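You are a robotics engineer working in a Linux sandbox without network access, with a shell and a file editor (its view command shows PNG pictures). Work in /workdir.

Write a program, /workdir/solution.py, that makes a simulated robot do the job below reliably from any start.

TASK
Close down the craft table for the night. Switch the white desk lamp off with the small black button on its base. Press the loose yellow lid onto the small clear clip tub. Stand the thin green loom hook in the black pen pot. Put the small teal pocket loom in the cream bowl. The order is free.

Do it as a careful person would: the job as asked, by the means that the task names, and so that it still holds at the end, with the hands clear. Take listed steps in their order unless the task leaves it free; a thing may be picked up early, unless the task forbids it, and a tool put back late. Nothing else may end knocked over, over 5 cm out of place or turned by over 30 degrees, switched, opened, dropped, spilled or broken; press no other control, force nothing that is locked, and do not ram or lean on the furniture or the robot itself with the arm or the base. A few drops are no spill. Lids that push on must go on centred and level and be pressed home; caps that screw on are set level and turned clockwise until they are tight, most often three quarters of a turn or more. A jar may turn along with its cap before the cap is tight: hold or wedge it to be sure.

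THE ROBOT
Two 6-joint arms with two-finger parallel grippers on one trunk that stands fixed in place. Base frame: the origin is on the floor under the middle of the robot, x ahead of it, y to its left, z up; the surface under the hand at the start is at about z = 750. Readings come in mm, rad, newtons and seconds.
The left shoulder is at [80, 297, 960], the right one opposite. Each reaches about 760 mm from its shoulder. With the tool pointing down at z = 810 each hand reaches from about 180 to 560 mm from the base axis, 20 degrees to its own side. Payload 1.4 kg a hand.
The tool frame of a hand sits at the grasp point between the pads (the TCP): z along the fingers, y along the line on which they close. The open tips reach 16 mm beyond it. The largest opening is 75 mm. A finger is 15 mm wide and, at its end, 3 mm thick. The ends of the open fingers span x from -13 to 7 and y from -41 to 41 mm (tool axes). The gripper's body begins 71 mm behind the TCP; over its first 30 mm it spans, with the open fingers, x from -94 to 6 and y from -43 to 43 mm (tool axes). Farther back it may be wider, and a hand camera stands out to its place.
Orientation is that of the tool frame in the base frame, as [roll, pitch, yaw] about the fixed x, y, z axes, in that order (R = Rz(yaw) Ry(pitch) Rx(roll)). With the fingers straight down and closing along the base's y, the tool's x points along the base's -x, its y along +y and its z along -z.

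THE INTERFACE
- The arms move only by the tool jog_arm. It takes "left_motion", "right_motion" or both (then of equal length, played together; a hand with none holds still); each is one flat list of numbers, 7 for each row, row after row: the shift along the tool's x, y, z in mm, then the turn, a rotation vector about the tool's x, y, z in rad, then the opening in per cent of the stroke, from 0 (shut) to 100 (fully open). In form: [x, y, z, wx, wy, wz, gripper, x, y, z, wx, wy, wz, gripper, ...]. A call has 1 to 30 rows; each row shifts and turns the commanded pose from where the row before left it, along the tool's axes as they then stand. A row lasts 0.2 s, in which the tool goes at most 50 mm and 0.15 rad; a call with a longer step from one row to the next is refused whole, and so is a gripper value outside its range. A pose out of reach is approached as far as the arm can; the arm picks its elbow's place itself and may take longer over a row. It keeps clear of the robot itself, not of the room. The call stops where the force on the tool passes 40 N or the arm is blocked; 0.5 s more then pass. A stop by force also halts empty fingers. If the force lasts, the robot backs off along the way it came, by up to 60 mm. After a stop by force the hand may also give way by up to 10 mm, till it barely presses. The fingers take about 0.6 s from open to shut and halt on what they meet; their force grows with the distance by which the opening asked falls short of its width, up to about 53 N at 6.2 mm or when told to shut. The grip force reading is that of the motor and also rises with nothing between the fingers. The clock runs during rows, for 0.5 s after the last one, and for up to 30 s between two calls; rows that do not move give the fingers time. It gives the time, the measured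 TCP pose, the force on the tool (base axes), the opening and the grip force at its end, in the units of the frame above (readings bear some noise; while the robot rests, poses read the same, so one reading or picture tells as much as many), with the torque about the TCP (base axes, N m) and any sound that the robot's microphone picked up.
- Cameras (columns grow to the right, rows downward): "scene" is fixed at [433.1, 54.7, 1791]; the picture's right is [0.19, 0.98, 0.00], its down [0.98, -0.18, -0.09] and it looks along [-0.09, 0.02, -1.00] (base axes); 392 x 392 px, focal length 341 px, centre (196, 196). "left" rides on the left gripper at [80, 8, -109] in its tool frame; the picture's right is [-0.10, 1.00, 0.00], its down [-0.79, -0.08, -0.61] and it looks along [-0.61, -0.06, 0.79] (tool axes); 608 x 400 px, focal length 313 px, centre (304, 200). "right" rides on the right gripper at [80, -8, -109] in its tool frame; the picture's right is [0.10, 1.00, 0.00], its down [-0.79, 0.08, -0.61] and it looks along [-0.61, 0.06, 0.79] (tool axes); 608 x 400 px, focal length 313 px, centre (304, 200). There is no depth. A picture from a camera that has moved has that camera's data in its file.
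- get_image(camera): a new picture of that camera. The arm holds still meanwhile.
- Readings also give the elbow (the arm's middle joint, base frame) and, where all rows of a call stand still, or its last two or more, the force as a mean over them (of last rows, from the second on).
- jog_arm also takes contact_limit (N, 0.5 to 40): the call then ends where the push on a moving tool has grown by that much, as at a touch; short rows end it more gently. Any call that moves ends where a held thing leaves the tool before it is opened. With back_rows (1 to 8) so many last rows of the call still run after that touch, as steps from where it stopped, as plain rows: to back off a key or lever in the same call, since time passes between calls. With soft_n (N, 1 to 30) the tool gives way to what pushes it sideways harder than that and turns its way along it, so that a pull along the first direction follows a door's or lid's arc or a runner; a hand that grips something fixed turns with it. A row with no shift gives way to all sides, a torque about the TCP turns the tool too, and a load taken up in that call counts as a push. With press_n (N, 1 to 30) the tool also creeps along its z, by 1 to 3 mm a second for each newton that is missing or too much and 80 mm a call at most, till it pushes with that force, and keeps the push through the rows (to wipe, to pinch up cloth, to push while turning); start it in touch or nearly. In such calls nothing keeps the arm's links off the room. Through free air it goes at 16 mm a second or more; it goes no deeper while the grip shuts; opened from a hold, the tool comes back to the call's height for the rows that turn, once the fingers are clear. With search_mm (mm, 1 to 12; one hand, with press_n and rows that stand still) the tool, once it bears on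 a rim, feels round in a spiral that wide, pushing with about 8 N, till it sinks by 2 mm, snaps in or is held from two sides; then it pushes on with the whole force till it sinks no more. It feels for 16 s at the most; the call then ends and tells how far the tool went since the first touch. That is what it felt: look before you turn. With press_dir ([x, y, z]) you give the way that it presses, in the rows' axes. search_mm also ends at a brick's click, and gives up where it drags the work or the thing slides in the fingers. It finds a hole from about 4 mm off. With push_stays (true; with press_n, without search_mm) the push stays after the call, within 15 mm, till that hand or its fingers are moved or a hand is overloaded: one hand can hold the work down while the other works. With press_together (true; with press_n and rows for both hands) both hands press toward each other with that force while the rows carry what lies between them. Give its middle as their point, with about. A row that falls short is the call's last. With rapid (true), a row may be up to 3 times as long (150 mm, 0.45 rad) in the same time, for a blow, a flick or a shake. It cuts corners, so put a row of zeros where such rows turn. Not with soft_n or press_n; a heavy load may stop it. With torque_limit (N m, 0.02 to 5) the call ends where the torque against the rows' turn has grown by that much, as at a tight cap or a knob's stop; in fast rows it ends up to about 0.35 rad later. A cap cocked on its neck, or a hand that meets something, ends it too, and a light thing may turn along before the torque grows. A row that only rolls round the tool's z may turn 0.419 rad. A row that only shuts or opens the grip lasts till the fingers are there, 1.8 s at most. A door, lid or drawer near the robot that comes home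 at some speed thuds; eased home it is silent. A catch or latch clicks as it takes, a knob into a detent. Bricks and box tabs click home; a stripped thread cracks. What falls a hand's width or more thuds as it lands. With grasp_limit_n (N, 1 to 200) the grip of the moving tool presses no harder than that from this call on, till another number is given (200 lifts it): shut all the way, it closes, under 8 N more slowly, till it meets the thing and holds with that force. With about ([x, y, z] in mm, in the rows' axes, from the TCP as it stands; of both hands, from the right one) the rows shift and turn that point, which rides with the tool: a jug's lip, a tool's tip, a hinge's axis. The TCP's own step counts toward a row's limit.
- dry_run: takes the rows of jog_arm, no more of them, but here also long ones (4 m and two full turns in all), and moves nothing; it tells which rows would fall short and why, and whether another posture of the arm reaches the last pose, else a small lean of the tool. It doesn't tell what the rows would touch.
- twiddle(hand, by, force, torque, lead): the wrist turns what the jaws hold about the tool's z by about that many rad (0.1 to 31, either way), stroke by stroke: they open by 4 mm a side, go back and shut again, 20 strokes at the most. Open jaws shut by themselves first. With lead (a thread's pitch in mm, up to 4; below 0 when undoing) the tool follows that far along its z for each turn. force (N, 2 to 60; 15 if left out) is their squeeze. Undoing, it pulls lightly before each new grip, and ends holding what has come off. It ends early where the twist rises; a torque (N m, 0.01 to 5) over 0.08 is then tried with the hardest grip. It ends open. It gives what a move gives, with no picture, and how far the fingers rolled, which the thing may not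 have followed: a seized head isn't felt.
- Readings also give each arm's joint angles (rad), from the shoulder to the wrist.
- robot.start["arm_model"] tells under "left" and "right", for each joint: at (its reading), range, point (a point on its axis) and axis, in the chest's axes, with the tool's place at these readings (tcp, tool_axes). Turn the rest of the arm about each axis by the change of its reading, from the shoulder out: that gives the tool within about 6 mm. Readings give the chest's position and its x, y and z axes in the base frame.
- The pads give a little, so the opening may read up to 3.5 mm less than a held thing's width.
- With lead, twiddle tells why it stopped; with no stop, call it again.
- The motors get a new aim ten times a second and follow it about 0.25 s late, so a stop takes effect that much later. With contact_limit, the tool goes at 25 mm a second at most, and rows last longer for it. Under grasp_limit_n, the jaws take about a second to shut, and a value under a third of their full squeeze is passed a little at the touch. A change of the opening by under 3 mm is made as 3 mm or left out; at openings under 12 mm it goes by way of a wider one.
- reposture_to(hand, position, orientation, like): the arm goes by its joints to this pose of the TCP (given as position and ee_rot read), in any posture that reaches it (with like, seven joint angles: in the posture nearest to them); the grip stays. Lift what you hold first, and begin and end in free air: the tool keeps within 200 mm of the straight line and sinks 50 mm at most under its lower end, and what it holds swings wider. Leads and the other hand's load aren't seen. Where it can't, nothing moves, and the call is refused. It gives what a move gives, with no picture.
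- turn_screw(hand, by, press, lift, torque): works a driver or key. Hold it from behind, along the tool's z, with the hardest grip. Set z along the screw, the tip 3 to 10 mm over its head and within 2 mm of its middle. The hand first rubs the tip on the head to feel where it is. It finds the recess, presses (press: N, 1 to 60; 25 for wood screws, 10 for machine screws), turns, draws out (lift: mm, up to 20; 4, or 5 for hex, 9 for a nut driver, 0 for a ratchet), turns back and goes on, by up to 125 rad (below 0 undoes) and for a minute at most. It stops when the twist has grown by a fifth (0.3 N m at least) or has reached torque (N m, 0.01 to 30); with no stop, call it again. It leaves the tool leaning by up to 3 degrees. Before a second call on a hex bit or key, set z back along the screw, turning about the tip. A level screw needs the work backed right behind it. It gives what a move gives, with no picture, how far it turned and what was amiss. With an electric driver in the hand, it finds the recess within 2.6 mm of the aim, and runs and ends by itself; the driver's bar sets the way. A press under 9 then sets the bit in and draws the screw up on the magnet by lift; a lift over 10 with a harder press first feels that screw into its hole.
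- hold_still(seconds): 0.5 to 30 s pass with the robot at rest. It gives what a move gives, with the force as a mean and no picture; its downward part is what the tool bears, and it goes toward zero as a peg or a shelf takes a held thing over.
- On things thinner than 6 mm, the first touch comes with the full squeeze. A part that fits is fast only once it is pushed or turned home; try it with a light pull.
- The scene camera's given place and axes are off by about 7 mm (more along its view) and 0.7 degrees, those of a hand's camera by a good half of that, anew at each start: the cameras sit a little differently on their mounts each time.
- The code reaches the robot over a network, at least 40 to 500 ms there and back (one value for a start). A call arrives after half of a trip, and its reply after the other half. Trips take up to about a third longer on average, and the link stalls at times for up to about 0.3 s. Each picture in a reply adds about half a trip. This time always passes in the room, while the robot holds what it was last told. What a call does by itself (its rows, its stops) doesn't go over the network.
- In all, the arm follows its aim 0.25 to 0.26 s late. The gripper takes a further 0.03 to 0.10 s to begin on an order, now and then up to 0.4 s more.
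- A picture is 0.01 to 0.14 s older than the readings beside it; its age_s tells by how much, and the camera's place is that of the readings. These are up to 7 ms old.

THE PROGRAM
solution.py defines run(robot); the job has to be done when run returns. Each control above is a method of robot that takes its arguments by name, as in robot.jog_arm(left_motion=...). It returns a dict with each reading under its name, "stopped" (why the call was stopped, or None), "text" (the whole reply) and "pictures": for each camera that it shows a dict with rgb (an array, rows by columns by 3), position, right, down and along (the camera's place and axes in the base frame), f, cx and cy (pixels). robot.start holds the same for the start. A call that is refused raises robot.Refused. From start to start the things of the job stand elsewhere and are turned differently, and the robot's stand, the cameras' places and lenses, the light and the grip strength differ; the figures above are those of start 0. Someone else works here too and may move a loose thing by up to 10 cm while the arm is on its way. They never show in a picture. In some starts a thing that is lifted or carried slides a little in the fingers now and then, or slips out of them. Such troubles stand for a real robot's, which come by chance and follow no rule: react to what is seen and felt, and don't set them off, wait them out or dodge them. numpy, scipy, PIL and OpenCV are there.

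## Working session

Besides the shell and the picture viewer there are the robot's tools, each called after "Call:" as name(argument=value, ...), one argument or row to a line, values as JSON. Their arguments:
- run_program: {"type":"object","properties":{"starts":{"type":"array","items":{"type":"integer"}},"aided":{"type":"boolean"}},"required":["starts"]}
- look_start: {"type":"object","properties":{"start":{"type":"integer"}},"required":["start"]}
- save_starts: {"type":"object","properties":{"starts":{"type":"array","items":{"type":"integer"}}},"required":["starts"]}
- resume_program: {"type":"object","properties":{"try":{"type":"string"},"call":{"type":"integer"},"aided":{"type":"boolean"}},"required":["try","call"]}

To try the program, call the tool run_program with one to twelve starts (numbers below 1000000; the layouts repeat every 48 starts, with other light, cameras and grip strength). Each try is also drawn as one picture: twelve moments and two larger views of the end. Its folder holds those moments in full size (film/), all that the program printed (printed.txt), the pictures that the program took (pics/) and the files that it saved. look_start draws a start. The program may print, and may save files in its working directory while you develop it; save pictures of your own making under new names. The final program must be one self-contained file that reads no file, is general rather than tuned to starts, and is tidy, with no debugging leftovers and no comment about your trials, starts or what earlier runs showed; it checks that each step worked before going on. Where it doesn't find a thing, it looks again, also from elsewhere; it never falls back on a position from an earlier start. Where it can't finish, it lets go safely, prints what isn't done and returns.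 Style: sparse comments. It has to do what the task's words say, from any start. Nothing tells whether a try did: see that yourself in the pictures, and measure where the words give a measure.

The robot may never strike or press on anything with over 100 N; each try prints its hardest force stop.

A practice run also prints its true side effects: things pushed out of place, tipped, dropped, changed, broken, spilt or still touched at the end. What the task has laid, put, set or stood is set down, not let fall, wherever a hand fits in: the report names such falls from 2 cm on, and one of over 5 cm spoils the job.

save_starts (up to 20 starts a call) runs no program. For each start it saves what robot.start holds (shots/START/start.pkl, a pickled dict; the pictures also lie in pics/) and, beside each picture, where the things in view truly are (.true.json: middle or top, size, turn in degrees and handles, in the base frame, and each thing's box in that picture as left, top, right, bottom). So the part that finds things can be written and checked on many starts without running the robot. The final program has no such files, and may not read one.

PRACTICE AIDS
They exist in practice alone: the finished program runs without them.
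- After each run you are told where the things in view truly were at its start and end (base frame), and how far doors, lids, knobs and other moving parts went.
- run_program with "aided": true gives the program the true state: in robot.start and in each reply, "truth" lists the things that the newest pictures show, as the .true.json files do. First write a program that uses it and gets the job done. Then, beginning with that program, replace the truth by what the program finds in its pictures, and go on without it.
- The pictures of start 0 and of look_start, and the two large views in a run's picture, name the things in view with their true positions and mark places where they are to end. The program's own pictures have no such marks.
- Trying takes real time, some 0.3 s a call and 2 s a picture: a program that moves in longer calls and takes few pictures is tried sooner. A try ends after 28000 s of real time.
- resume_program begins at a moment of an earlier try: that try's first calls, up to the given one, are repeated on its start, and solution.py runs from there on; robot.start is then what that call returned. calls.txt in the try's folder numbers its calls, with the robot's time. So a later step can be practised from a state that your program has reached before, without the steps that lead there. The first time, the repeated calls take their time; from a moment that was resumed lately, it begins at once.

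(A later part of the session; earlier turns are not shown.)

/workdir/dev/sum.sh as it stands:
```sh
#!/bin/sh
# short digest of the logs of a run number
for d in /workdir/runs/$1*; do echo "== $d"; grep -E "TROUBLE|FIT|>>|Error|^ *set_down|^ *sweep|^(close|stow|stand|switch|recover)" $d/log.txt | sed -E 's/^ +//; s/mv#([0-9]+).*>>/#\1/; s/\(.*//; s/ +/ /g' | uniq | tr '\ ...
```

```bash
cd /workdir; cat src/e_plan.py; cat src/d_see.py
```

```text
# ---------------------------------------------------------------- planning

# A thing's pose and a hold are both (position, axes); the hold is the tool's pose in the thing's frame.
LID_SEAT, BOWL_FLOOR = 773.3, 765.0
YAWS = np.arange(0, 360, 15) * DEG
BODIES = {"lid": np.c_[circle(27, 5, 12), np.full(12, 6.0)],
          "loom": np.array([[x, y, 7, 7.0] for x in (-24, -8, 8, 24) for y in (-10, 10)]),
          "hook": np.array([[x, 0, HOOK_RADIUS, 4.0] for x in range(2, 127, 12)])}


def grid(*ranges):
    return np.array(list(itertools.product(*ranges))).T


class Hold:
    """One way to pinch a thing that lies on the table."""

    def __init__(self, kind, along, yaw, tilt, width, opening, cost=0.0):
        self.kind, self.along, self.width, self.opening = kind, along, width, opening
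        self.cost = cost + 0.15 * (tilt / 45) ** 2
        self.rot = aim(yaw * DEG, tilt * DEG)
        self.p = np.array([along, 0, 0]) - self.rot @ [tilt / 11, 0, 11.5]
        self.p[2] = 0.3 - (SHUT_TIP @ self.rot[2]).min()
        self.as_picked = self.p, self.rot

    def tool(self, p, rot):
        return p + rot @ self.p, rot @ self.rot

    def slide(self, shift, twist):
        """Take it that the thing has moved by this, in its own axes, since it was picked up."""
        back = exp_rot(twist).T
        self.p, self.rot = back @ (self.as_picked[0] - shift), back @ self.as_picked[1]

    def load(self):
        """The thing's balls in the tool frame."""
        return placed(BODIES[self.kind], -self.p @ self.rot, self.rot.T)


def holds(kind):
    tilts = (-30, -16, 0, 10, 20, 28, 36, 42, 47)
    if kind == "lid":
        return [Hold(kind, 0, 0, tilt, 66, 75) for tilt in tilts]
    if kind == "loom":
        ways = (0, 0, 34, 56, 0), (-18, 0, 34, 56, 0.4), (0, 90, 62, 75, 0.6)
        return [Hold(kind, along, yaw, tilt, *rest) for along, yaw, *rest in ways for tilt in tilts]
    at_butt = [Hold(kind, 8, yaw, tilt, 6, 26) for yaw, tilt in ((180, -33), (180, -26), (0, 45))]
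    return at_butt + [Hold(kind, along, yaw, tilt, 6.5, 26, along / 200) for along in (30, 56, 74)
                      for yaw in (0, 180) for tilt in (-20, 0, 20, 36)]


def lying(kind, pose):
    """Poses that stand for a thing lying on the table, each with a cost."""
    spins = {"lid": YAWS, "hook": np.zeros(1), "loom": np.array([0, 180, 14, -14, 194, 166]) * DEG}[kind]
    cost = 3 * np.abs(np.sin(spins)) * (kind == "loom")
    return np.tile(at_height(pose, TABLE), (len(spins), 1)), turn(2, pose[2] + spins), cost


def goals(kind, where):
    """Poses in which a thing may be let go at its place, each with a cost."""
    if kind == "lid":
        return np.tile(at_height(where["tub"], LID_SEAT), (len(YAWS), 1)), turn(2, YAWS), np.zeros(len(YAWS))
    if kind == "loom":
        yaw, short, fall, pitch = grid(YAWS, (0, 6, 12), (0, 8, 16, 24, 34), (0, 10 * DEG))
        rot = turn(2, yaw) @ turn(1, -pitch)
        p = at_height(where["bowl"], BOWL_FLOOR) - short[:, None] * rot[..., 0] + (fall + short / 2)[:, None] * UP
        return p, rot, short / 12 + (fall / 12) ** 2 + 5 * pitch
    yaw, fall, lean = grid(np.arange(0, 360, 10) * DEG, (3, 8, 13, 20, 32), np.array([0, 4, 7]) * DEG)
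    rot = turn(2, yaw) @ turn(1, np.pi / 2 - lean)
    centre, marker = where["pot"][:2], where["pot"][2:4]
    # The hook's lower part goes down the gap across from the marker.
    gap = at_height(centre + 7 * unit(centre - marker), POT_FLOOR + 35) + fall[:, None] * UP
    return gap - rot @ [HOOK_LENGTH - 35, 0, HOOK_RADIUS], rot, (fall / 14) ** 2 + 3 * lean


def pencil_balls(pose, bottom=866):
    return np.array([[*pose[:2] + (eraser - pose[:2]) * (z - 560) / 361, z, 5]
                     for eraser in (pose[4:6], pose[6:]) for z in np.arange(922, bottom, -7)])


def pen_balls(pose):
    """The marker, and the ring in which the pens lean."""
    ring = np.r_[circle(35, 890, 28), circle(33, 876, 20)] + at_height(pose, 0)
    return np.r_[[[*pose[2:4], z, 11] for z in (868, 881)], np.c_[ring, np.full(len(ring), 6.0)]]


def lamp_balls(pose):
    balls = np.array([[-120, 188, 1085, 100], [-99, 156, 1190, 70], [-40, 60, 1110, 55], [27, -36, 1020, 60],
                      [15, -20, 930, 45], [8, -10, 860, 35], [0, 0, 795, 27]], float)
    return placed(balls, at_height(middle("lamp", pose), 0), turn(2, pose[2]))


def chest_posts(pose):
    """The chest of drawers beyond the table's end, on the side of the lamp's shade, and what stands on it."""
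    posts = np.array([[x, 460, 0, 100, 865] for x in (-180, -100, -20, 60)] + [[-55, 560, 0, 100, 990]], float)
    return np.c_[middle("lamp", pose) + (posts[:, :3] @ turn(2, pose[2]).T)[:, :2], posts[:, 3:]]


class Planner:
    """Chooses arms and holds that are in reach and clear of the other things."""

    HOME = {"lid": "tub", "loom": "bowl", "hook": "pot"}

    def __init__(self, room, where):
        self.room, self.where = room, where

    def rate(self, arm, p, rot, cost, way_in, without, opening, every=False):
        """Costs of tool poses that are reached over the given offsets; infinite where they won't do."""
        q = arm.joints(p + way_in, rot)
        near_limit = np.maximum(0, 0.3 - np.minimum(q - LOW, HIGH - q)).sum(axis=-1).max(axis=0)
        stretched = np.maximum(0, 0.9 - q[..., 2]).max(axis=0)
        cost = cost + 3 * near_limit + 2 * stretched + 0.05 * norm(q[0, :, 4:] - [np.pi / 2, 0]) ** 2
        usable = np.flatnonzero(in_range(q, 0.06).all(axis=0) & (stretched < 0.5))
        usable, result = usable[np.argsort(cost[usable])], np.full(len(p), np.inf)
        for first in range(0, len(usable), 24):
            group = usable[first:first + 24]
            if not every and cost[group[0]] > result.min():
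                break
            gap = self.room.clearance(arm, q[:, group], ("arm", "clutter", *without), opening, EMPTY).min(axis=0)
            result[group] = np.where(gap > 2, cost[group] + 5 / np.clip(gap, 2, 12) - 5 / 12, np.inf)
        return result

    def on_table(self, arm, hold, poses, every=False):
        p, rot = hold.tool(*poses[:2])
        way_in = np.array([0 * p, 25 * UP + 0 * p, 12 * UP - 55 * rot[..., 2]])
        return self.rate(arm, p, rot, poses[2] + hold.cost, way_in, [hold.kind], hold.opening, every)

    def at_home(self, arm, hold, like=None):
        """Cost and tool pose of the best way to bring a held thing to its place, if possible turned like this."""
        *poses, cost = goals(hold.kind, self.where)
        p, rot = hold.tool(*poses)
        if like is not None:
            cost = cost + 8 * norm(log_rot(rot @ like.T))
        way_in = np.array([0, 30, 145 if hold.kind == "hook" else 45])[:, None, None] * UP
        cost = self.rate(arm, p, rot, cost, way_in, [hold.kind, self.HOME[hold.kind]], min(hold.width + 10, STROKE))
        return cost.min(), p[cost.argmin()], rot[cost.argmin()]

    def fetch(self, kind, spots):
        """Arm, hold and thing's axes for picking it up, and a pose on the table if it has to be moved there first."""
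        poses = lying(kind, self.where[kind])
        ways = [(arm, hold) for arm in self.room.arms.values() for hold in holds(kind)]
        picks = np.array([self.on_table(arm, hold, poses) for arm, hold in ways])
        first, last = picks.min(axis=1), np.array([self.at_home(arm, hold)[0] for arm, hold in ways])
        best, cost, stop = (first + last).argmin(), (first + last).min(), None
        if cost > 3 and spots is not None and len(spots):
            p = np.repeat(spots, 12, axis=0)
            stops = p, turn(2, np.tile(YAWS[::2], len(spots))), norm(p[:, :2] - self.where[kind][:2]) / 800
            if kind == "hook":
                stops = p - HOOK_LENGTH / 2 * stops[1][..., 0], *stops[1:]
            useful = (first <= np.sort(first)[7]) & (first < np.inf) | (last <= np.sort(last)[7]) & (last < np.inf)
            between = np.array([self.on_table(arm, hold, stops, True) if use else np.full(len(p), np.inf)
                                for (arm, hold), use in zip(ways, useful)])
            there, onward = first[:, None] + between, last[:, None] + between
            total = 0.5 * there.min(axis=0) + onward.min(axis=0) + 1
            if total.min() < cost:
                i = total.argmin()
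                best, cost, stop = there[:, i].argmin(), total[i], (stops[0][i], stops[1][i])
        if cost == np.inf:
            raise Trouble(f"the {kind} cannot be brought to its place")
        return *ways[best], poses[1][picks[best].argmin()], stop

    def poke(self, spot, without):
        """Arm, tool pose and touching point of the shut fingers for a push down on a spot."""
        found = []
        for arm in self.room.arms.values():
            yaw, tilt, roll = grid(range(-30, 31, 15), range(0, 76, 5), (0, -45, 45, -90, 90, -110, 110)) * DEG
            rot = aim(bearing(spot - shoulder(arm.hand)) + yaw, tilt, roll)
            lowest = np.exp(-rot[:, 2] @ SHUT_TIP.T)
            point = lowest @ SHUT_TIP / lowest.sum(axis=1, keepdims=True)
            p = spot - apply(rot, point)
            way_in = np.array([0 * p, 12 * UP - 55 * rot[..., 2]])
            cost = 0.5 * tilt ** 2 + np.abs(yaw) + 0.2 * np.abs(roll) + 0.3 * np.abs(np.sin(2 * roll))
            cost = self.rate(arm, p, rot, cost, way_in, without, 0)
            found.append((cost.min(), arm, p[cost.argmin()], rot[cost.argmin()], point[cost.argmin()]))
        cost, *best = min(found, key=lambda entry: entry[0])
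        if cost == np.inf:
            raise Trouble("the spot to press is out of reach")
        return best

# ---------------------------------------------------------------- finding things

HUES = {"lid": (19, 36), "loom": (74, 96), "hook": (46, 68)}
# Round things: radius and height of the bright line at the rim, and how well it must show.
RIMS = {"tub": (28.4, 779.0, 0.33), "bowl": (50.7, 786.0, 0.42), "lamp": (82.0, 765.0, 0.2)}
TABLE_BOX = np.array([100.0, -640, 960, 600])
HOOK_LENGTH, HOOK_RADIUS = 128.0, 3.3
BUTTON_TOP, BUTTON_OUT = 775.0, 53.5
POT_FLOOR, MARKER_TOP, PENCIL_TOP, PENCILS_APART = 754.0, 889.0, 925.0, 86.0


def circle(radius, z, count=48):
    angles = np.linspace(0, 2 * np.pi, count, endpoint=False)
    return np.c_[radius * np.cos(angles), radius * np.sin(angles), np.full(count, z)]


SHAPES = {"lid": np.r_[circle(31.7, 0.4), circle(32.7, 7.4), circle(32.0, 8.8)],
          "loom": np.concatenate([circle(r, z, 12) + [x, y, 0] for x in (-26.4, 26.4) for y in (-12.5, 12.5)
                                  for r, z in ((4.2, 2.5), (4.2, 5.9), (3.0, 7.4))]),
          "button": np.r_[circle(7.0, -5, 20), circle(7.0, -0.7, 20), circle(6.2, 0, 20)]}


def hued(view, kind):
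    """Saturation wherever the picture has a thing's hue."""
    hue, saturation, value = cv2.split(cv2.cvtColor(cv2.GaussianBlur(view.rgb, (0, 0), 0.6), cv2.COLOR_RGB2HSV))
    return saturation * ((hue >= HUES[kind][0]) & (hue <= HUES[kind][1]) & (value > 25) & (view.free > 0))


def reddish(view):
    r, g, b = np.moveaxis(blur(view.rgb, 0.6), 2, 0)
    return np.clip(10 * (r - g - 1.5 * np.abs(g - b)) / (r + 15) - 0.5, 0, 1)


def darkish(view):
    gray = view.rgb.mean(axis=2)
    return np.clip(1.6 - 2 * gray / np.median(gray[view.free > 0]), 0, 1)


def gaudy(view):
    return np.ptp(view.rgb, axis=2) > 0.3 * view.rgb.max(axis=2) + 8


def coloured(view, kind):
    """Masks of the patches that have a thing's colour, largest first."""
    saturation = hued(view, kind)
    count, labels, stats, _ = cv2.connectedComponentsWithStats((saturation > 50).astype(np.uint8))
    for label in 1 + np.argsort(-stats[1:, 4])[:5]:
        patch = labels == label
        level = np.percentile(saturation[patch], 70)
        if stats[label, 4] >= 30 and level > 68:
            yield patch & (saturation > 0.5 * level)


def uncut(view, width):
    return cv2.erode(view.free, np.ones((width, width), np.uint8), borderValue=0, borderType=cv2.BORDER_CONSTANT) > 0


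def rim_points(view, patch):
    """The patch's outline, less the parts where something cuts it off."""
    hull = cv2.convexHull(np.argwhere(patch)[:, ::-1].astype(np.int32))
    outline = max(cv2.findContours(patch.astype(np.uint8), cv2.RETR_EXTERNAL, cv2.CHAIN_APPROX_NONE)[0], key=len)[:, 0]
    outline = outline[uncut(view, 5)[outline[:, 1], outline[:, 0]]].astype(float)
    return outline[beyond(outline, hull[:, 0].astype(float)) > -2.5] if len(hull) > 2 else outline[:0]


def beyond(pixels, corners):
    """How far each pixel lies outside the convex hull of corners."""
    hull = corners[cv2.convexHull(corners.astype(np.float32), returnPoints=False)[:, 0]]
    normals = unit((np.roll(hull, -1, axis=0) - hull) @ [[0, -1], [1, 0]] + 1e-12)
    return (pixels @ normals.T - (hull * normals).sum(axis=1)).max(axis=1)


def fit_outline(view, patch, shape, guess, spread):
    """The parameters at which the solid shape(parameters) looks like the patch, with a weight; or None."""
    points = rim_points(view, patch)
    if len(points) < 20:
        return None

    def misfit(x):
        return np.r_[beyond(points, view.project(shape(guess + x[1:] * spread))) - 0.2 * x[0], x]

    fit = least_squares(misfit, np.zeros(len(guess) + 1), loss="soft_l1", f_scale=0.7, max_nfev=30)
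    found = guess + fit.x[1:] * spread
    hull = cv2.convexHull(np.round(np.clip(view.project(shape(found)), -3000, 3000)).astype(np.int32))
    seen = cv2.fillConvexPoly(np.zeros_like(view.free), hull, 1) & view.free > 0
    area = max(cv2.contourArea(hull), 1)
    share, overlap = seen.sum() / area, (seen & patch).sum() / (seen | patch).sum()
    error = np.percentile(np.abs(fit.fun[:len(points)]), 70)
    good = overlap > 0.7 and share > 0.3 and error < 0.6 + 0.012 * np.sqrt(area) and abs(fit.x[0]) < 8
    return (found, min(share, 1) ** 3 * area) if good else None


def spot_flat(view, kind, z=TABLE):
    """Sightings (x, y, heading, weight) of the lid or the loom lying at height z."""
    for patch in coloured(view, kind):
        spots = view.on_plane(np.argwhere(patch)[:, ::-1], z + 6)[:, :2]
        (x, y), (a, b), angle = cv2.minAreaRect(spots.astype(np.float32))
        if not 25 < max(a, b) < 110 or min(a, b) < 15:
            continue
        angle = angle * DEG + (a < b) * np.pi / 2
        fits = [fit_outline(view, patch, lambda p: SHAPES[kind] @ turn(2, p[2]).T + [p[0], p[1], z],
                            np.array([x, y, angle + extra]), np.array([30, 30, 1.0 * (kind == "loom")]))
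                for extra in ([0, np.pi / 2] if kind == "loom" and max(a, b) < 58 else [0])]
        yield from ([*fit[0], fit[1]] for fit in fits if fit)


def rods(view, origin, normal):
    """Green rods as they would lie in a plane: their two ends, the thick one first, and which are cut off."""
    clear, chroma = uncut(view, 7), np.ptp(view.rgb, axis=2) / (view.rgb.max(axis=2) + 10.0)
    for patch in coloured(view, "hook"):
        rays = view.rays(np.argwhere(patch)[:, ::-1])
        if np.abs(unit(rays) @ normal).min() < 0.25:
            continue
        points = view.place + rays * ((origin - view.place) @ normal / (rays @ normal))[:, None]
        weight = chroma[patch] * norm(points - view.place) ** 2
        middle = np.average(points, axis=0, weights=weight)
        axes = np.linalg.svd((points - middle) * np.sqrt(weight)[:, None], full_matrices=False)[2]
        along, across = axes[:2] @ (points - middle).T
        low, high = along.min(), along.max()
        if 35 < high - low < HOOK_LENGTH + 12 and 0.9 < across.std() < 4.5:
            thick_first = weight[along < low + 0.2 * (high - low)].sum() > weight[along > high - 0.2 * (high - low)].sum()
            cut = np.array([not clear[patch][end].all() for end in (along < low + 4, along > high - 4)])
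            order = [0, 1] if thick_first else [1, 0]
            yield (middle + np.outer([low, high], axes[0]))[order], cut[order]


def spot_hook(view, near=None):
    """Sightings (x, y, heading, weight) of the hook's butt; its last known pose helps where only a part shows."""
    for ends, cut in rods(view, (TABLE + HOOK_RADIUS) * UP, UP):
        length = norm(ends[1] - ends[0])
        if cut.any() or length < HOOK_LENGTH - 28:
            if near is None:
                continue
            if (ends[1] - ends[0]) @ heading(near[2]) < 0:
                ends, cut = ends[::-1], cut[::-1]
            if cut[0] or norm(ends[0, :2] - near[:2]) > 10 or unit(ends[1] - ends[0]) @ heading(near[2]) < 0.98:
                continue
        yield [*ends[0, :2], bearing(ends[1] - ends[0]), (length * view.f / norm(ends[0] - view.place)) ** 2]


def consensus(sightings, period):
    """The mean of the best attested group of sightings, as (x, y, heading)."""
    if not sightings:
        return None
    sightings = np.array(sightings)
    close = cdist(sightings[:, :2], sightings[:, :2]) < 12
    group = sightings[close[(close @ sightings[:, 3] ** 0.25).argmax()]]
    mean = np.sum(group[:, 3] * np.exp(2j * np.pi * group[:, 2] / period))
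    return np.r_[np.average(group[:, :2], axis=0, weights=group[:, 3]), np.angle(mean) * period / (2 * np.pi)]


def correlate(image, kernel):
    return cv2.filter2D(image.astype(np.float32), -1, kernel.astype(np.float32), borderType=cv2.BORDER_CONSTANT)


def mean_map(views, feature, box, step, z):
    """Top view of a feature of the pictures, averaged over those that see each place."""
    total, weight = 0, 0
    for view in views:
        flat, valid, depth = view.from_above(feature(view).astype(np.float32), box, step, z)
        valid &= depth < 600
        total, weight = total + flat * valid, weight + valid
    return total / (weight + 0.3)


def ring_map(views, kind, box, step):
    """For each place in the box, how well a bright ring of the thing's size shows around it (1 at best)."""
    radius, z, _ = RIMS[kind]
    span = np.arange(-int(radius / step) - 4, int(radius / step) + 5)
    x, y = np.meshgrid(span, span)
    band = np.exp(-0.5 * ((np.hypot(x, y) - radius / step) / 0.8) ** 2)
    band, double = band / band.sum(), 2 * np.arctan2(y, x)
    total, weight = 0, 0
    for view in views:
        width = np.clip((view.place[2] - z) / view.f * 1.1, 0.7 * step, 3)
        flat, valid, depth = view.from_above(np.log(blur(view.rgb.mean(axis=2), 0.5) + 15), box, step, z)
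        flat = blur(flat, width / step)
        xx, xy, yy = (cv2.Sobel(flat, -1, i, 2 - i) * (width / step) ** 2 / 4 for i in (2, 1, 0))
        valid = cv2.erode((valid & (depth < 620)).astype(np.uint8), np.ones((5, 5), np.uint8))
        strength = valid / (np.sqrt(xx ** 2 + 2 * xy ** 2 + yy ** 2) + 0.004)
        score = -(correlate(0.25 * (xx + yy) * strength, band)
                  + correlate(0.75 * (xx - yy) * strength, band * np.cos(double))
                  + correlate(1.5 * xy * strength, band * np.sin(double)))
        trust = (300 / np.maximum(depth, 150)) ** 2
        total, weight = total + trust * score, weight + trust * correlate(valid, band)
    return total / (weight + 0.35) * np.clip(1 - 2 * blur(mean_map(views, gaudy, box, step, z), 10 / step), 0, 1) ** (kind == "tub")


def peaks(image, box, step, count, apart):
    """The highest tops of a top view, as (x, y, height)."""
    rest, found = image[1:-1, 1:-1].copy(), []
    for _ in range(count):
        j, i = np.array(np.unravel_index(rest.argmax(), rest.shape)) + 1
        shift = np.clip([vertex(*image[j, i - 1:i + 2]), vertex(*image[j - 1:j + 2, i])], -1, 1)
        found.append(np.r_[box[:2] + step * (shift + [i, j]), image[j, i]])
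        cv2.circle(rest, (int(i - 1), int(j - 1)), int(apart / step), -9, -1)
    return found


def around(p, reach):
    return np.r_[p[:2] - reach, p[:2] + reach]


def measure_ring(views, kind, near):
    box, step = around(near, RIMS[kind][0] + 40), RIMS[kind][0] / 56
    x, y, score = peaks(ring_map(views, kind, box, step), box, step, 1, 5)[0]
    return np.array([x, y, 0.0]) if score > RIMS[kind][2] else None


def measure_pot(views, near):
    """The pot's middle, the red cap of its marker and the erasers of its two pencils, as x, y in a row."""
    box = around(near, 85)
    cap = peaks(blur(mean_map(views, reddish, box, 1, MARKER_TOP - 2), 5), box, 1, 1, 5)[0]
    tips = peaks(blur(mean_map(views, reddish, box, 1, PENCIL_TOP - 4), 2.5), box, 1, 12, 10)
    score, a, b = max(((a[2] * b[2] * np.exp(-((norm(a[:2] - b[:2]) - PENCILS_APART) / 14) ** 2
                                              - ((norm((a + b)[:2] / 2 - cap[:2]) - 16) / 12) ** 2), a, b)
                       for a, b in itertools.combinations(tips, 2)), key=lambda pair: pair[0])
    return np.r_[(a + b)[:2] / 2, cap[:2], a[:2], b[:2]] if cap[2] > 0.5 and score > 0.15 else None


def dark_spot(view):
    gray = blur(view.rgb.mean(axis=2), 0.6)
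    return np.clip(2 - 3 * gray / (cv2.morphologyEx(gray, cv2.MORPH_CLOSE, np.ones((45, 45), np.uint8)) + 1), 0, 1)


def measure_lamp(views, near):
    """The button's place and the heading from it to the middle of the lamp's base."""
    base = measure_ring(views, "lamp", near)
    if base is None:
        return None
    box = around(base, 70)
    spots = blur(mean_map(views, dark_spot, box, 1, BUTTON_TOP - 2), 4)
    spots = spots - blur(spots, 10)
    spots[np.abs(np.hypot(*(np.indices(spots.shape) - 70)) - BUTTON_OUT) > 9] = 0
    button = peaks(spots, box, 1, 1, 5)[0]
    return np.r_[button[:2], bearing(base - button)] if button[2] > 0.15 else None


def measure_button(view, near):
    count, labels, stats, centres = cv2.connectedComponentsWithStats(((dark_spot(view) > 0.5) & (view.free > 0)).astype(np.uint8))
    spots = view.on_plane(centres, BUTTON_TOP - 2)[:, :2]
    for label in np.flatnonzero((norm(spots - near[:2]) < 25) & (stats[:, 4] > 40) & (stats[:, 4] < 2500)):
        fit = fit_outline(view, labels == label, lambda p: SHAPES["button"] + [*p, BUTTON_TOP], spots[label], np.full(2, 20))
        if fit:
            return np.r_[fit[0], near[2]]
    return None


def measure(views, kind, near, known=None):
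    """A thing's pose from pictures of the place near, or None."""
    if kind == "hook":
        return consensus([seen for view in views for seen in spot_hook(view, known)], 2 * np.pi)
    if kind in HUES:
        return consensus([seen for view in views for seen in spot_flat(view, kind)], np.pi)
    if kind == "pot":
        return measure_pot(views, near)
    return measure_lamp(views, near) if kind == "lamp" else measure_ring(views, kind, near)


def middle(kind, pose):
    return pose[:2] + {"hook": HOOK_LENGTH / 2, "lamp": BUTTON_OUT}.get(kind, 0) * heading(pose[2])[:2]


def hints(views, kind, box=TABLE_BOX):
    """Places where a thing may be, the likeliest first."""
    step, first = 1.5, []
    if kind in HUES:
        pose = measure(views, kind, None)
        first = [] if pose is None else [middle(kind, pose)]
        image, least = blur(mean_map(views, lambda view: hued(view, kind) > 80, box, step, TABLE + 6), 12), 0.03
    elif kind == "pot":
        image = blur(mean_map(views, reddish, box, step, MARKER_TOP - 2), 3) * blur(mean_map(views, darkish, box, step, 800), 10)
        least = 0.15
    else:
        image, least = ring_map(views, kind, box, step), 0.45 * RIMS[kind][2]
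    return first + [top[:2] for top in peaks(image, box, step, 3, 50) if top[2] > least]
```

```bash
cd /workdir; sh dev/sum.sh 010 1500; ls runs/010_start1; cat dev/sh.py; cat dev/ld.py
```

```text
== /workdir/runs/010_start1
sweep;close_tub;TROUBLE the lid sits badly in the fingers;recover;set_down;close_tub;TROUBLE the lid sits badly in the fingers;recover;set_down;close_tub;TROUBLE the lid sits badly in the fingers;recover;set_down;stow_loom;FIT [-2.98 -0.42 -4.66 -0. 0.14 0. ];stand_hook;set_down;FIT [[ 0. -0.47 0. ], [ 9.05 114.49]];FIT 626;switch_off;#242 None ['heard: click'];FIT [0.05, -0.14];close_tub;FIT [ 0.99 0.03 -0.01 0.02 0. 0. ];FIT [ 1.33 0.11 -0.15 0.02 0. 0. ];#278 None ['heard: snap'];

== /workdir/runs/010_start2
sweep;close_tub;FIT [ 0.23 -0.06 -1.04 0.01 -0. 0. ];FIT [ 0.16 -0.09 -0.95 0.01 0. 0. ];#66 None ['heard: snap'];stow_loom;FIT [-3.68 -0.61 -7.53 -0.02 0.23 0. ];stand_hook;FIT [[0. 0.04 0. ], [ 7.67 119.5 ]];FIT 593;switch_off;#145 None ['heard: click'];FIT [0.05, 0.01];

== /workdir/runs/010_start3
sweep;close_tub;FIT [ 2.25 -0.77 -1.96 -0.02 -0.01 -0. ];FIT [ 1.59 -0.62 -1.33 -0.01 -0.01 -0. ];#62 None ['heard: snap'];stow_loom;FIT [-1.65 0.18 -0.26 -0.03 0.11 0.17];stand_hook;#108 None ["right hand out of reach, approached as far as the arm can: row 4 ;TROUBLE a move was cut short;recover;FIT 0;stand_hook;set_down;FIT [[ 0. -2.27 0. ], [ 1.37 115.74]];FIT 303;switch_off;#183 None ['heard: click'];FIT [0.11, 0.13];

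== /workdir/runs/010_start4
sweep;close_tub;FIT [-0.43 -0.12 0.08 -0. 0.01 -0. ];FIT [-0.73 -0.11 0.31 0. 0.02 -0. ];#64 None ['heard: snap'];stow_loom;FIT [ 0.31 -0.38 -6.78 0. 0.2 0. ];stand_hook;set_down;FIT [[0. 0.39 0. ], [ 3.81 104.63]];FIT 143;switch_off;#179 None ['heard: click'];#182 None ['heard: click'];FIT [0.19, 0.17];

== /workdir/runs/010_start7
sweep;close_tub;FIT [ 1.37 0.45 -1.93 0. -0.01 0. ];FIT [ 1.49 0.38 -1.93 0. -0.01 0. ];#54 stopped in row 2 ;stow_loom;FIT [ 1.42 0.41 -0.2 0. -0. 0. ];stand_hook;FIT [[ 0. -0.36 0. ], [ 5.34 122.32]];FIT 376;switch_off;#130 None ['heard: click'];FIT [-0.01, -0.01];

== /workdir/runs/010_start9
sweep;close_tub;FIT [ 0.55 -0.34 -1.12 -0.03 0.07 0. ];FIT [ 0.88 -0.34 -1.78 -0.02 0.08 0. ];#63 None ['heard: snap'];FIT [ 0.58 -0.61 -2.22 -0.04 0.14 -0. ];TROUBLE the lid cannot be brought to its place as it is held;recover;set_down;close_tub;TROUBLE there is no clear way;recover;close_tub;TROUBLE there is no clear way;recover;stow_loom;FIT [-1.62 -0.23 0.04 -0.02 0. 0. ];stand_hook;set_down;FIT [[ 0. -0.94 0. ], [95.9 0.6]];FIT 535;switch_off;#217 None ['heard: click'];FIT [0.22, 0.13];close_tub;TROUBLE there is no clear way;recover;close_tub;TROUBLE there is no clear way;recover;close_tub;TROUBLE there is no clear way;recover;

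calls.txt
film
film.png
log.pkl
log.txt
pics
printed.txt
solution.py
exec(open('dev/ld.py').read())
V,D=pics(glob.glob('runs/'+sys.argv[1])[0]);sheet(V,[int(a) for a in sys.argv[4:]],float(sys.argv[2]),int(sys.argv[3]))
import sys,pickle,time,glob,os
for f in sorted(glob.glob('/workdir/src/[a-f]_*.py')): exec(compile(open(f).read(),f,'exec'))
sys.path.insert(0,'/workdir/dev');from mont import mont
np.set_printoptions(precision=1,suppress=True,linewidth=190)
def load(run):
    D=pickle.load(open(run+'/log.pkl','rb'));S=Survey(D['start'])
    for h in HANDS: S.models[h].__dict__.update(D['models'][h])
    for d in D['views']:
        v=View.__new__(View);v.__dict__.update(d);S.views.append(v)
    S.ties=D['ties'];return S,D
RUNS=['runs/008_start%d'%s for s in (0,4,7,9,17,18,19,22,24,33)]
def crop(v,p,half=70,k=2,gamma=1):
    c=v.project(p);im=cv2.getRectSubPix(v.rgb,(2*half,2*half),tuple(map(float,c)));im=(255*(im/255.)**gamma).astype(np.uint8)
    return cv2.resize(im[...,::-1],None,fx=k,fy=k,interpolation=cv2.INTER_CUBIC)
def pics(run):
    D=pickle.load(open(run+'/log.pkl','rb'));V=[]
    for d in D['views']:
        v=View.__new__(View);v.__dict__.update(d);V.append(v)
    return V,D
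def sheet(V,idx,sc=.6,cols=4,gamma=.75,out='dev/m.png'):
    ims=[]
    for i in idx:
        im=cv2.resize((255*(V[i].rgb/255.)**gamma).astype(np.uint8)[...,::-1].copy(),None,fx=sc,fy=sc,interpolation=cv2.INTER_AREA);cv2.putText(im,str(i),(3,16),0,.6,(0,0,255),2);ims.append(im)
    cv2.imwrite(out,mont(ims,cols))
```

```bash
cd /workdir; grep -n "" runs/010_start9/log.txt | sed -n 1,400p | awk '/close_tub/{c++} c>=1' | cut -c1-200 | head -130; cat runs/010_start9/printed.txt
```

```text
71:close_tub() #31
72: find(tub) #31
73:  inspect(tub, [290.29 332.59]) #31
74:   look(tub, [290.29 332.59], []) #31
75:    mv#32 r t84 [ 251.6 -360.2  988. ] F [ 3.6 -0.6  1.4] o75.0 g0
76:    mv#33 l t86 [319.5 354.4 844.3] F [-3.4 -1.5  0.5] o75.0 g0
77:    pic 16 left ties 6 slack [ 0.7  0.2  0.  -0.3  0.4  0.1]
78:    => [view] 22.0s
79:   measure([view], tub, [290.29 332.59]) #34
80:    => [290.38 332.77   0.  ] 0.1s
81:   => True 22.1s
82: fetch(lid) #34
83:  find(lid) #34
84:   inspect(lid, [486.67 204.49]) #34
85:    look(lid, [486.67 204.49], []) #34
86:     mv#35 l t94 [ 241.5  440.7 1025.8] F [1.2 2.8 1.4] o75.0 g0
87:     mv#36 l t98 [ 395.6  183.9 1005.2] F [-1.9  2.6 -1.1] o75.0 g0
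88:     mv#37 l t102 [496.7 185.1 855.8] F [-2.   0.1  1.4] o75.0 g0
89:     pic 17 left ties 6 slack [ 0.3  0.   0.  -0.4 -0.6  0.1]
90:     => [view] 16.5s
91:    measure([view], lid, [486.67 204.49]) #38
92:     => [488.12 204.56   0.21] 0.0s
93:    => True 16.5s
94:  fetch(lid, arr(24, 3)) #38
95:   => [left, Hold(lid [ 0.  0. 16.] tilt 0), R(z=[0. 0. 1.]), None] 0.2s
96:  pick(left, Hold(lid [ 0.  0. 16.] tilt 0), R(z=[0. 0. 1.])) #38
97:   mv#39 l t106 [485.9 205.3 829.4] F [ 9.1 -2.4 -0.6] o75.0 g0
98:   pic 18 left ties 6 slack [ 0.5  0.5  0.5  1.1 -0.3 -0.6]
99:   measure([view], lid, [488.12 204.56   0.21], [488.12 204.56   0.21]) #40
100:    => [487.91 204.7   -0.84] 0.0s
101:   mv#41 l t109 [487.9 204.1 785.1] F [-0.3 -1.7  2.2] o75.0 g0
102:   settle(left, [487.91 204.7  781.  ], R(z=[ 0.  0. -1.]), 1.50) #41
103:    mv#42 l t111 [487.8 204.2 779.7] F [-6.1  1.9  0.8] o75.0 g0
104:   mv#43 l t112 [488.9 203.8 770.5] F [-0.5  0.4  1.5] o75.0 g0
105:   lower(left, [487.91 204.7  766.  ], R(z=[ 0.  0. -1.])) #43
106:    mv#44 l t113 [486.1 205.5 765.5] F [-1.4  1.   1.5] o75.0 g0
107:    => -0.52 0.8s
108:   set_grip(left, 0) #44
109:    mv#45 l t115 [487.2 205.9 765.2] F [ 3.5 -0.7  1. ] o65.5 g20
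110:   mv#46 l t116 [488.2 206.3 805.4] F [-0.1  0.1 -3.2] o65.5 g20
111:  => [left, Hold(lid [ 0.  0. 16.] tilt 0)] 30.6s
112: bring(left, Hold(lid [ 0.  0. 16.] tilt 0)) #46
113:  mv#47 l t119 [323.1 225.3 853.2] F [ 4.2 -0.1  1.1] o65.5 g20
114:  mv#48 l t122 [291.1 331.7 890.2] F [ 1.7 -0.2 -0.6] o65.5 g20
115:  pic 19 left ties 6 slack [ 0.4  0.2  0.  -0.1 -0.5  0.2]
116:  see_hold(left, Hold(lid [ 0.  0. 16.] tilt 0), view) #49
117:   FIT [ 0.55 -0.34 -1.12 -0.03  0.07  0.  ]
118:   => 2.05 0.1s
119:  measure([view], tub, [290.38 332.77   0.  ]) #49
120:   => [291.22 333.91   0.  ] 0.1s
121:  => [[289.44 333.82 790.34], R(z=[ 0.07  0.03 -1.  ])] 7.6s
122: mv#50 l t126 [288.2 335.6 811.6] F [1.9 0.3 0.3] o65.5 g20
123: pic 20 left ties 6 slack [ 1.3  0.3  0.1  0.6 -0.4  0.2]
124: see_hold(left, Hold(lid [-1.8 -0.1 17. ] tilt 4), view) #51
125:  FIT [ 0.88 -0.34 -1.78 -0.02  0.08  0.  ]
126:  => 0.78 0.1s
127: mv#52 l t129 [288.8 333.6 800.8] F [0.7 1.4 0.3] o65.5 g20
128: settle(left, [289.44 333.82 801.34], R(z=[ 0.07  0.03 -1.  ]), 0.80) #52
129: lower(left, [289.44 333.82 787.34], R(z=[ 0.07  0.03 -1.  ])) #52
130:  mv#53 l t130 [289.6 333.7 798.9] F [1.1 0.8 0. ] o65.5 g20
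131:  mv#54 l t131 [289.5 333.  797. ] F [-0.5  1.4  2.4] o65.5 g20
132:  mv#55 l t132 [289.5 333.8 795.7] F [-0.2 -0.9  2.3] o65.5 g20
133:  mv#56 l t134 [288.2 333.7 793.2] F [-1.3 -0.8  1.1] o65.5 g20
134:  mv#57 l t135 [290.  333.9 791.9] F [-0.9  0.   4.2] o65.5 g19
135:  mv#58 l t136 [289.5 334.1 791.7] F [-0.3 -1.4  3.9] o65.5 g20
136:  mv#59 l t137 [289.5 333.9 791.3] F [-0.6  0.1  5.8] o65.5 g20
137:  mv#60 l t138 [289.7 333.8 789.8] F [-3.3  1.2  7.9] o65.5 g20
138:  mv#61 l t139 [289.5 334.4 789.4] F [-0.8  0.6  9.8] o65.5 g20
139:  mv#62 l t140 [289.8 333.6 789. ] F [-2.3 -0.3 10.5] o65.5 g20
140:  mv#63 l t141 [289.9 334.1 788.5] F [-1.  -0.7 13.5] o65.5 g20 >> None ['heard: snap']
141:  mv#64 l t142 [290.  333.6 788.2] F [ 0.5 -0.2 14.8] o65.5 g20
142:  mv#65 l t144 [290.2 332.9 788.1] F [ 0.3  0.9 15.3] o65.5 g20
143:  mv#66 l t145 [290.2 333.4 788. ] F [ 0.1  0.  17.9] o65.5 g20
144:  => 0.62 22.7s
145: mv#67 l t146 [287.3 332.9 805.9] F [ 0.9  0.1 -3.1] o65.5 g19
146: bring(left, Hold(lid [-2.2  0.  17.7] tilt 4)) #67
147:  mv#68 l t148 [335.1 334.1 830.2] F [-6.3 -0.3  0.6] o65.5 g20
148:  pic 21 left ties 6 slack [-0.6 -0.3  0.1  0.3 -0.4  0.4]
149:  see_hold(left, Hold(lid [-2.2  0.  17.7] tilt 4), view) #69
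150:   FIT [ 0.58 -0.61 -2.22 -0.04  0.14 -0.  ]
151:   => 1.03 0.1s
152:  measure([view], tub, [291.22 333.91   0.  ]) #69
153:  find(tub) #69
154:   inspect(tub, [291.22 333.91]) #69
155:    look(tub, [291.22 333.91], []) #69
156:     mv#70 l t151 [317.8 357.5 845.2] F [-5.5 -2.  -0.2] o65.5 g20
157:     mv#71 l t154 [330.7 359.3 855.1] F [-4.9 -2.   0.4] o65.5 g20
158:     pic 22 left ties 6 slack [ 0.1 -0.5  0.2 -0.8 -0.1  0.1]
159:     => [view] 10.3s
160:    measure([view], tub, [291.22 333.91]) #72
161:    look(tub, [291.22 333.91], [view]) #72
162:     mv#73 l t159 [289.7 330.5 867.1] F [5.  1.3 0.1] o65.5 g20
163:     pic 23 left ties 6 slack [-0.   0.4  0.6 -0.3  0.9 -0.5]
164:     => [view] 11.7s
165:    measure([view, view], tub, [291.22 333.91]) #74
166:    => False 22.3s
167:   look(tub, [351.22 333.91], [], 1.30) #74
168:    mv#75 l t162 [336.6 319.  915.2] F [-4.2  0.6 -1.6] o65.5 g20
169:    pic 24 left ties 6 slack [-0.8  0.5 -0.4  0.6 -0.3 -0.1]
170:    => [view] 10.0s
171:   look(tub, [291.22 393.91], [], 1.30) #76
172:    mv#77 l t166 [332.  358.3 922.9] F [ 1.7 -1.  -2.1] o65.5 g20
173:    mv#78 l t168 [332.6 401.7 922.6] F [-3.6 -1.9 -1.6] o65.5 g20
174:    mv#79 l t170 [330.6 404.2 914. ] F [-3.5 -2.1 -1.3] o65.5 g20
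175:    pic 25 left ties 6 slack [ 0.1 -0.3 -0.4 -0.8  0.1  0.1]
176:    => [view] 17.0s
177:   look(tub, [231.22 333.91], [], 1.30) #80
178:    mv#81 l t173 [271.6 341.1 914.2] F [4.1 2.4 0.3] o65.5 g20
179:    pic 26 left ties 6 slack [-0.1  0.2 -0.2 -0.6 -0.4  0.4]
180:    => [view] 7.6s
181:   look(tub, [291.22 273.91], [], 1.30) #82
182:    mv#83 l t176 [275.9 325.5 912.4] F [ 1.   1.5 -0.1] o65.5 g20
183:    mv#84 l t178 [306.3 271.5 916. ] F [-4.2  0.6 -0.5] o65.5 g20
184:    pic 27 left ties 6 slack [-0.3 -0.3 -0.1  0.8  0.   0.3]
185:    => [view] 10.9s
186:   hints([view, view, view, view], tub, [ 91.22 133.91 491.22 533.91]) #85
187:    => [[377.61 520.74], [224.23 261.44], [155.87 510.98]] 0.3s
188:   inspect(tub, [377.61 520.74]) #85
189:    look(tub, [377.61 520.74], []) #85
190:     mv#86 l t183 [334.4 382.2 910.8] F [ 0.8 -1.3 -0.3] o65.5 g20
191:     mv#87 l t185 [366.9 485.9 856.6] F [ 1.  -1.   2.1] o65.5 g20
192:     pic 28 left ties 1 slack [-0.1 -0.  -0.1 -0.1 -0.   0.1]
193:     => [view] 17.4s
194:    measure([view], tub, [377.61 520.74]) #88
195:    look(tub, [377.61 520.74], [view]) #88
196:     mv#89 l t190 [350.8 465.5 842.5] F [0.6 1.4 1.4] o65.5 g20
197:     pic 29 left ties 4 slack [-0.8 -0.7 -0.4  0.   0.1  0.5]
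198:     => [view] 9.4s
199:    measure([view, view], tub, [377.61 520.74]) #90
200:    => False 27.1s
Once more, since the lid cannot be brought to its place as it is held.
Once more, since there is no clear way.
Once more, since there is no clear way.
Once more, since there is no clear way.
Once more, since there is no clear way.
Once more, since there is no clear way.
Not done: the lid is not on the tub
```

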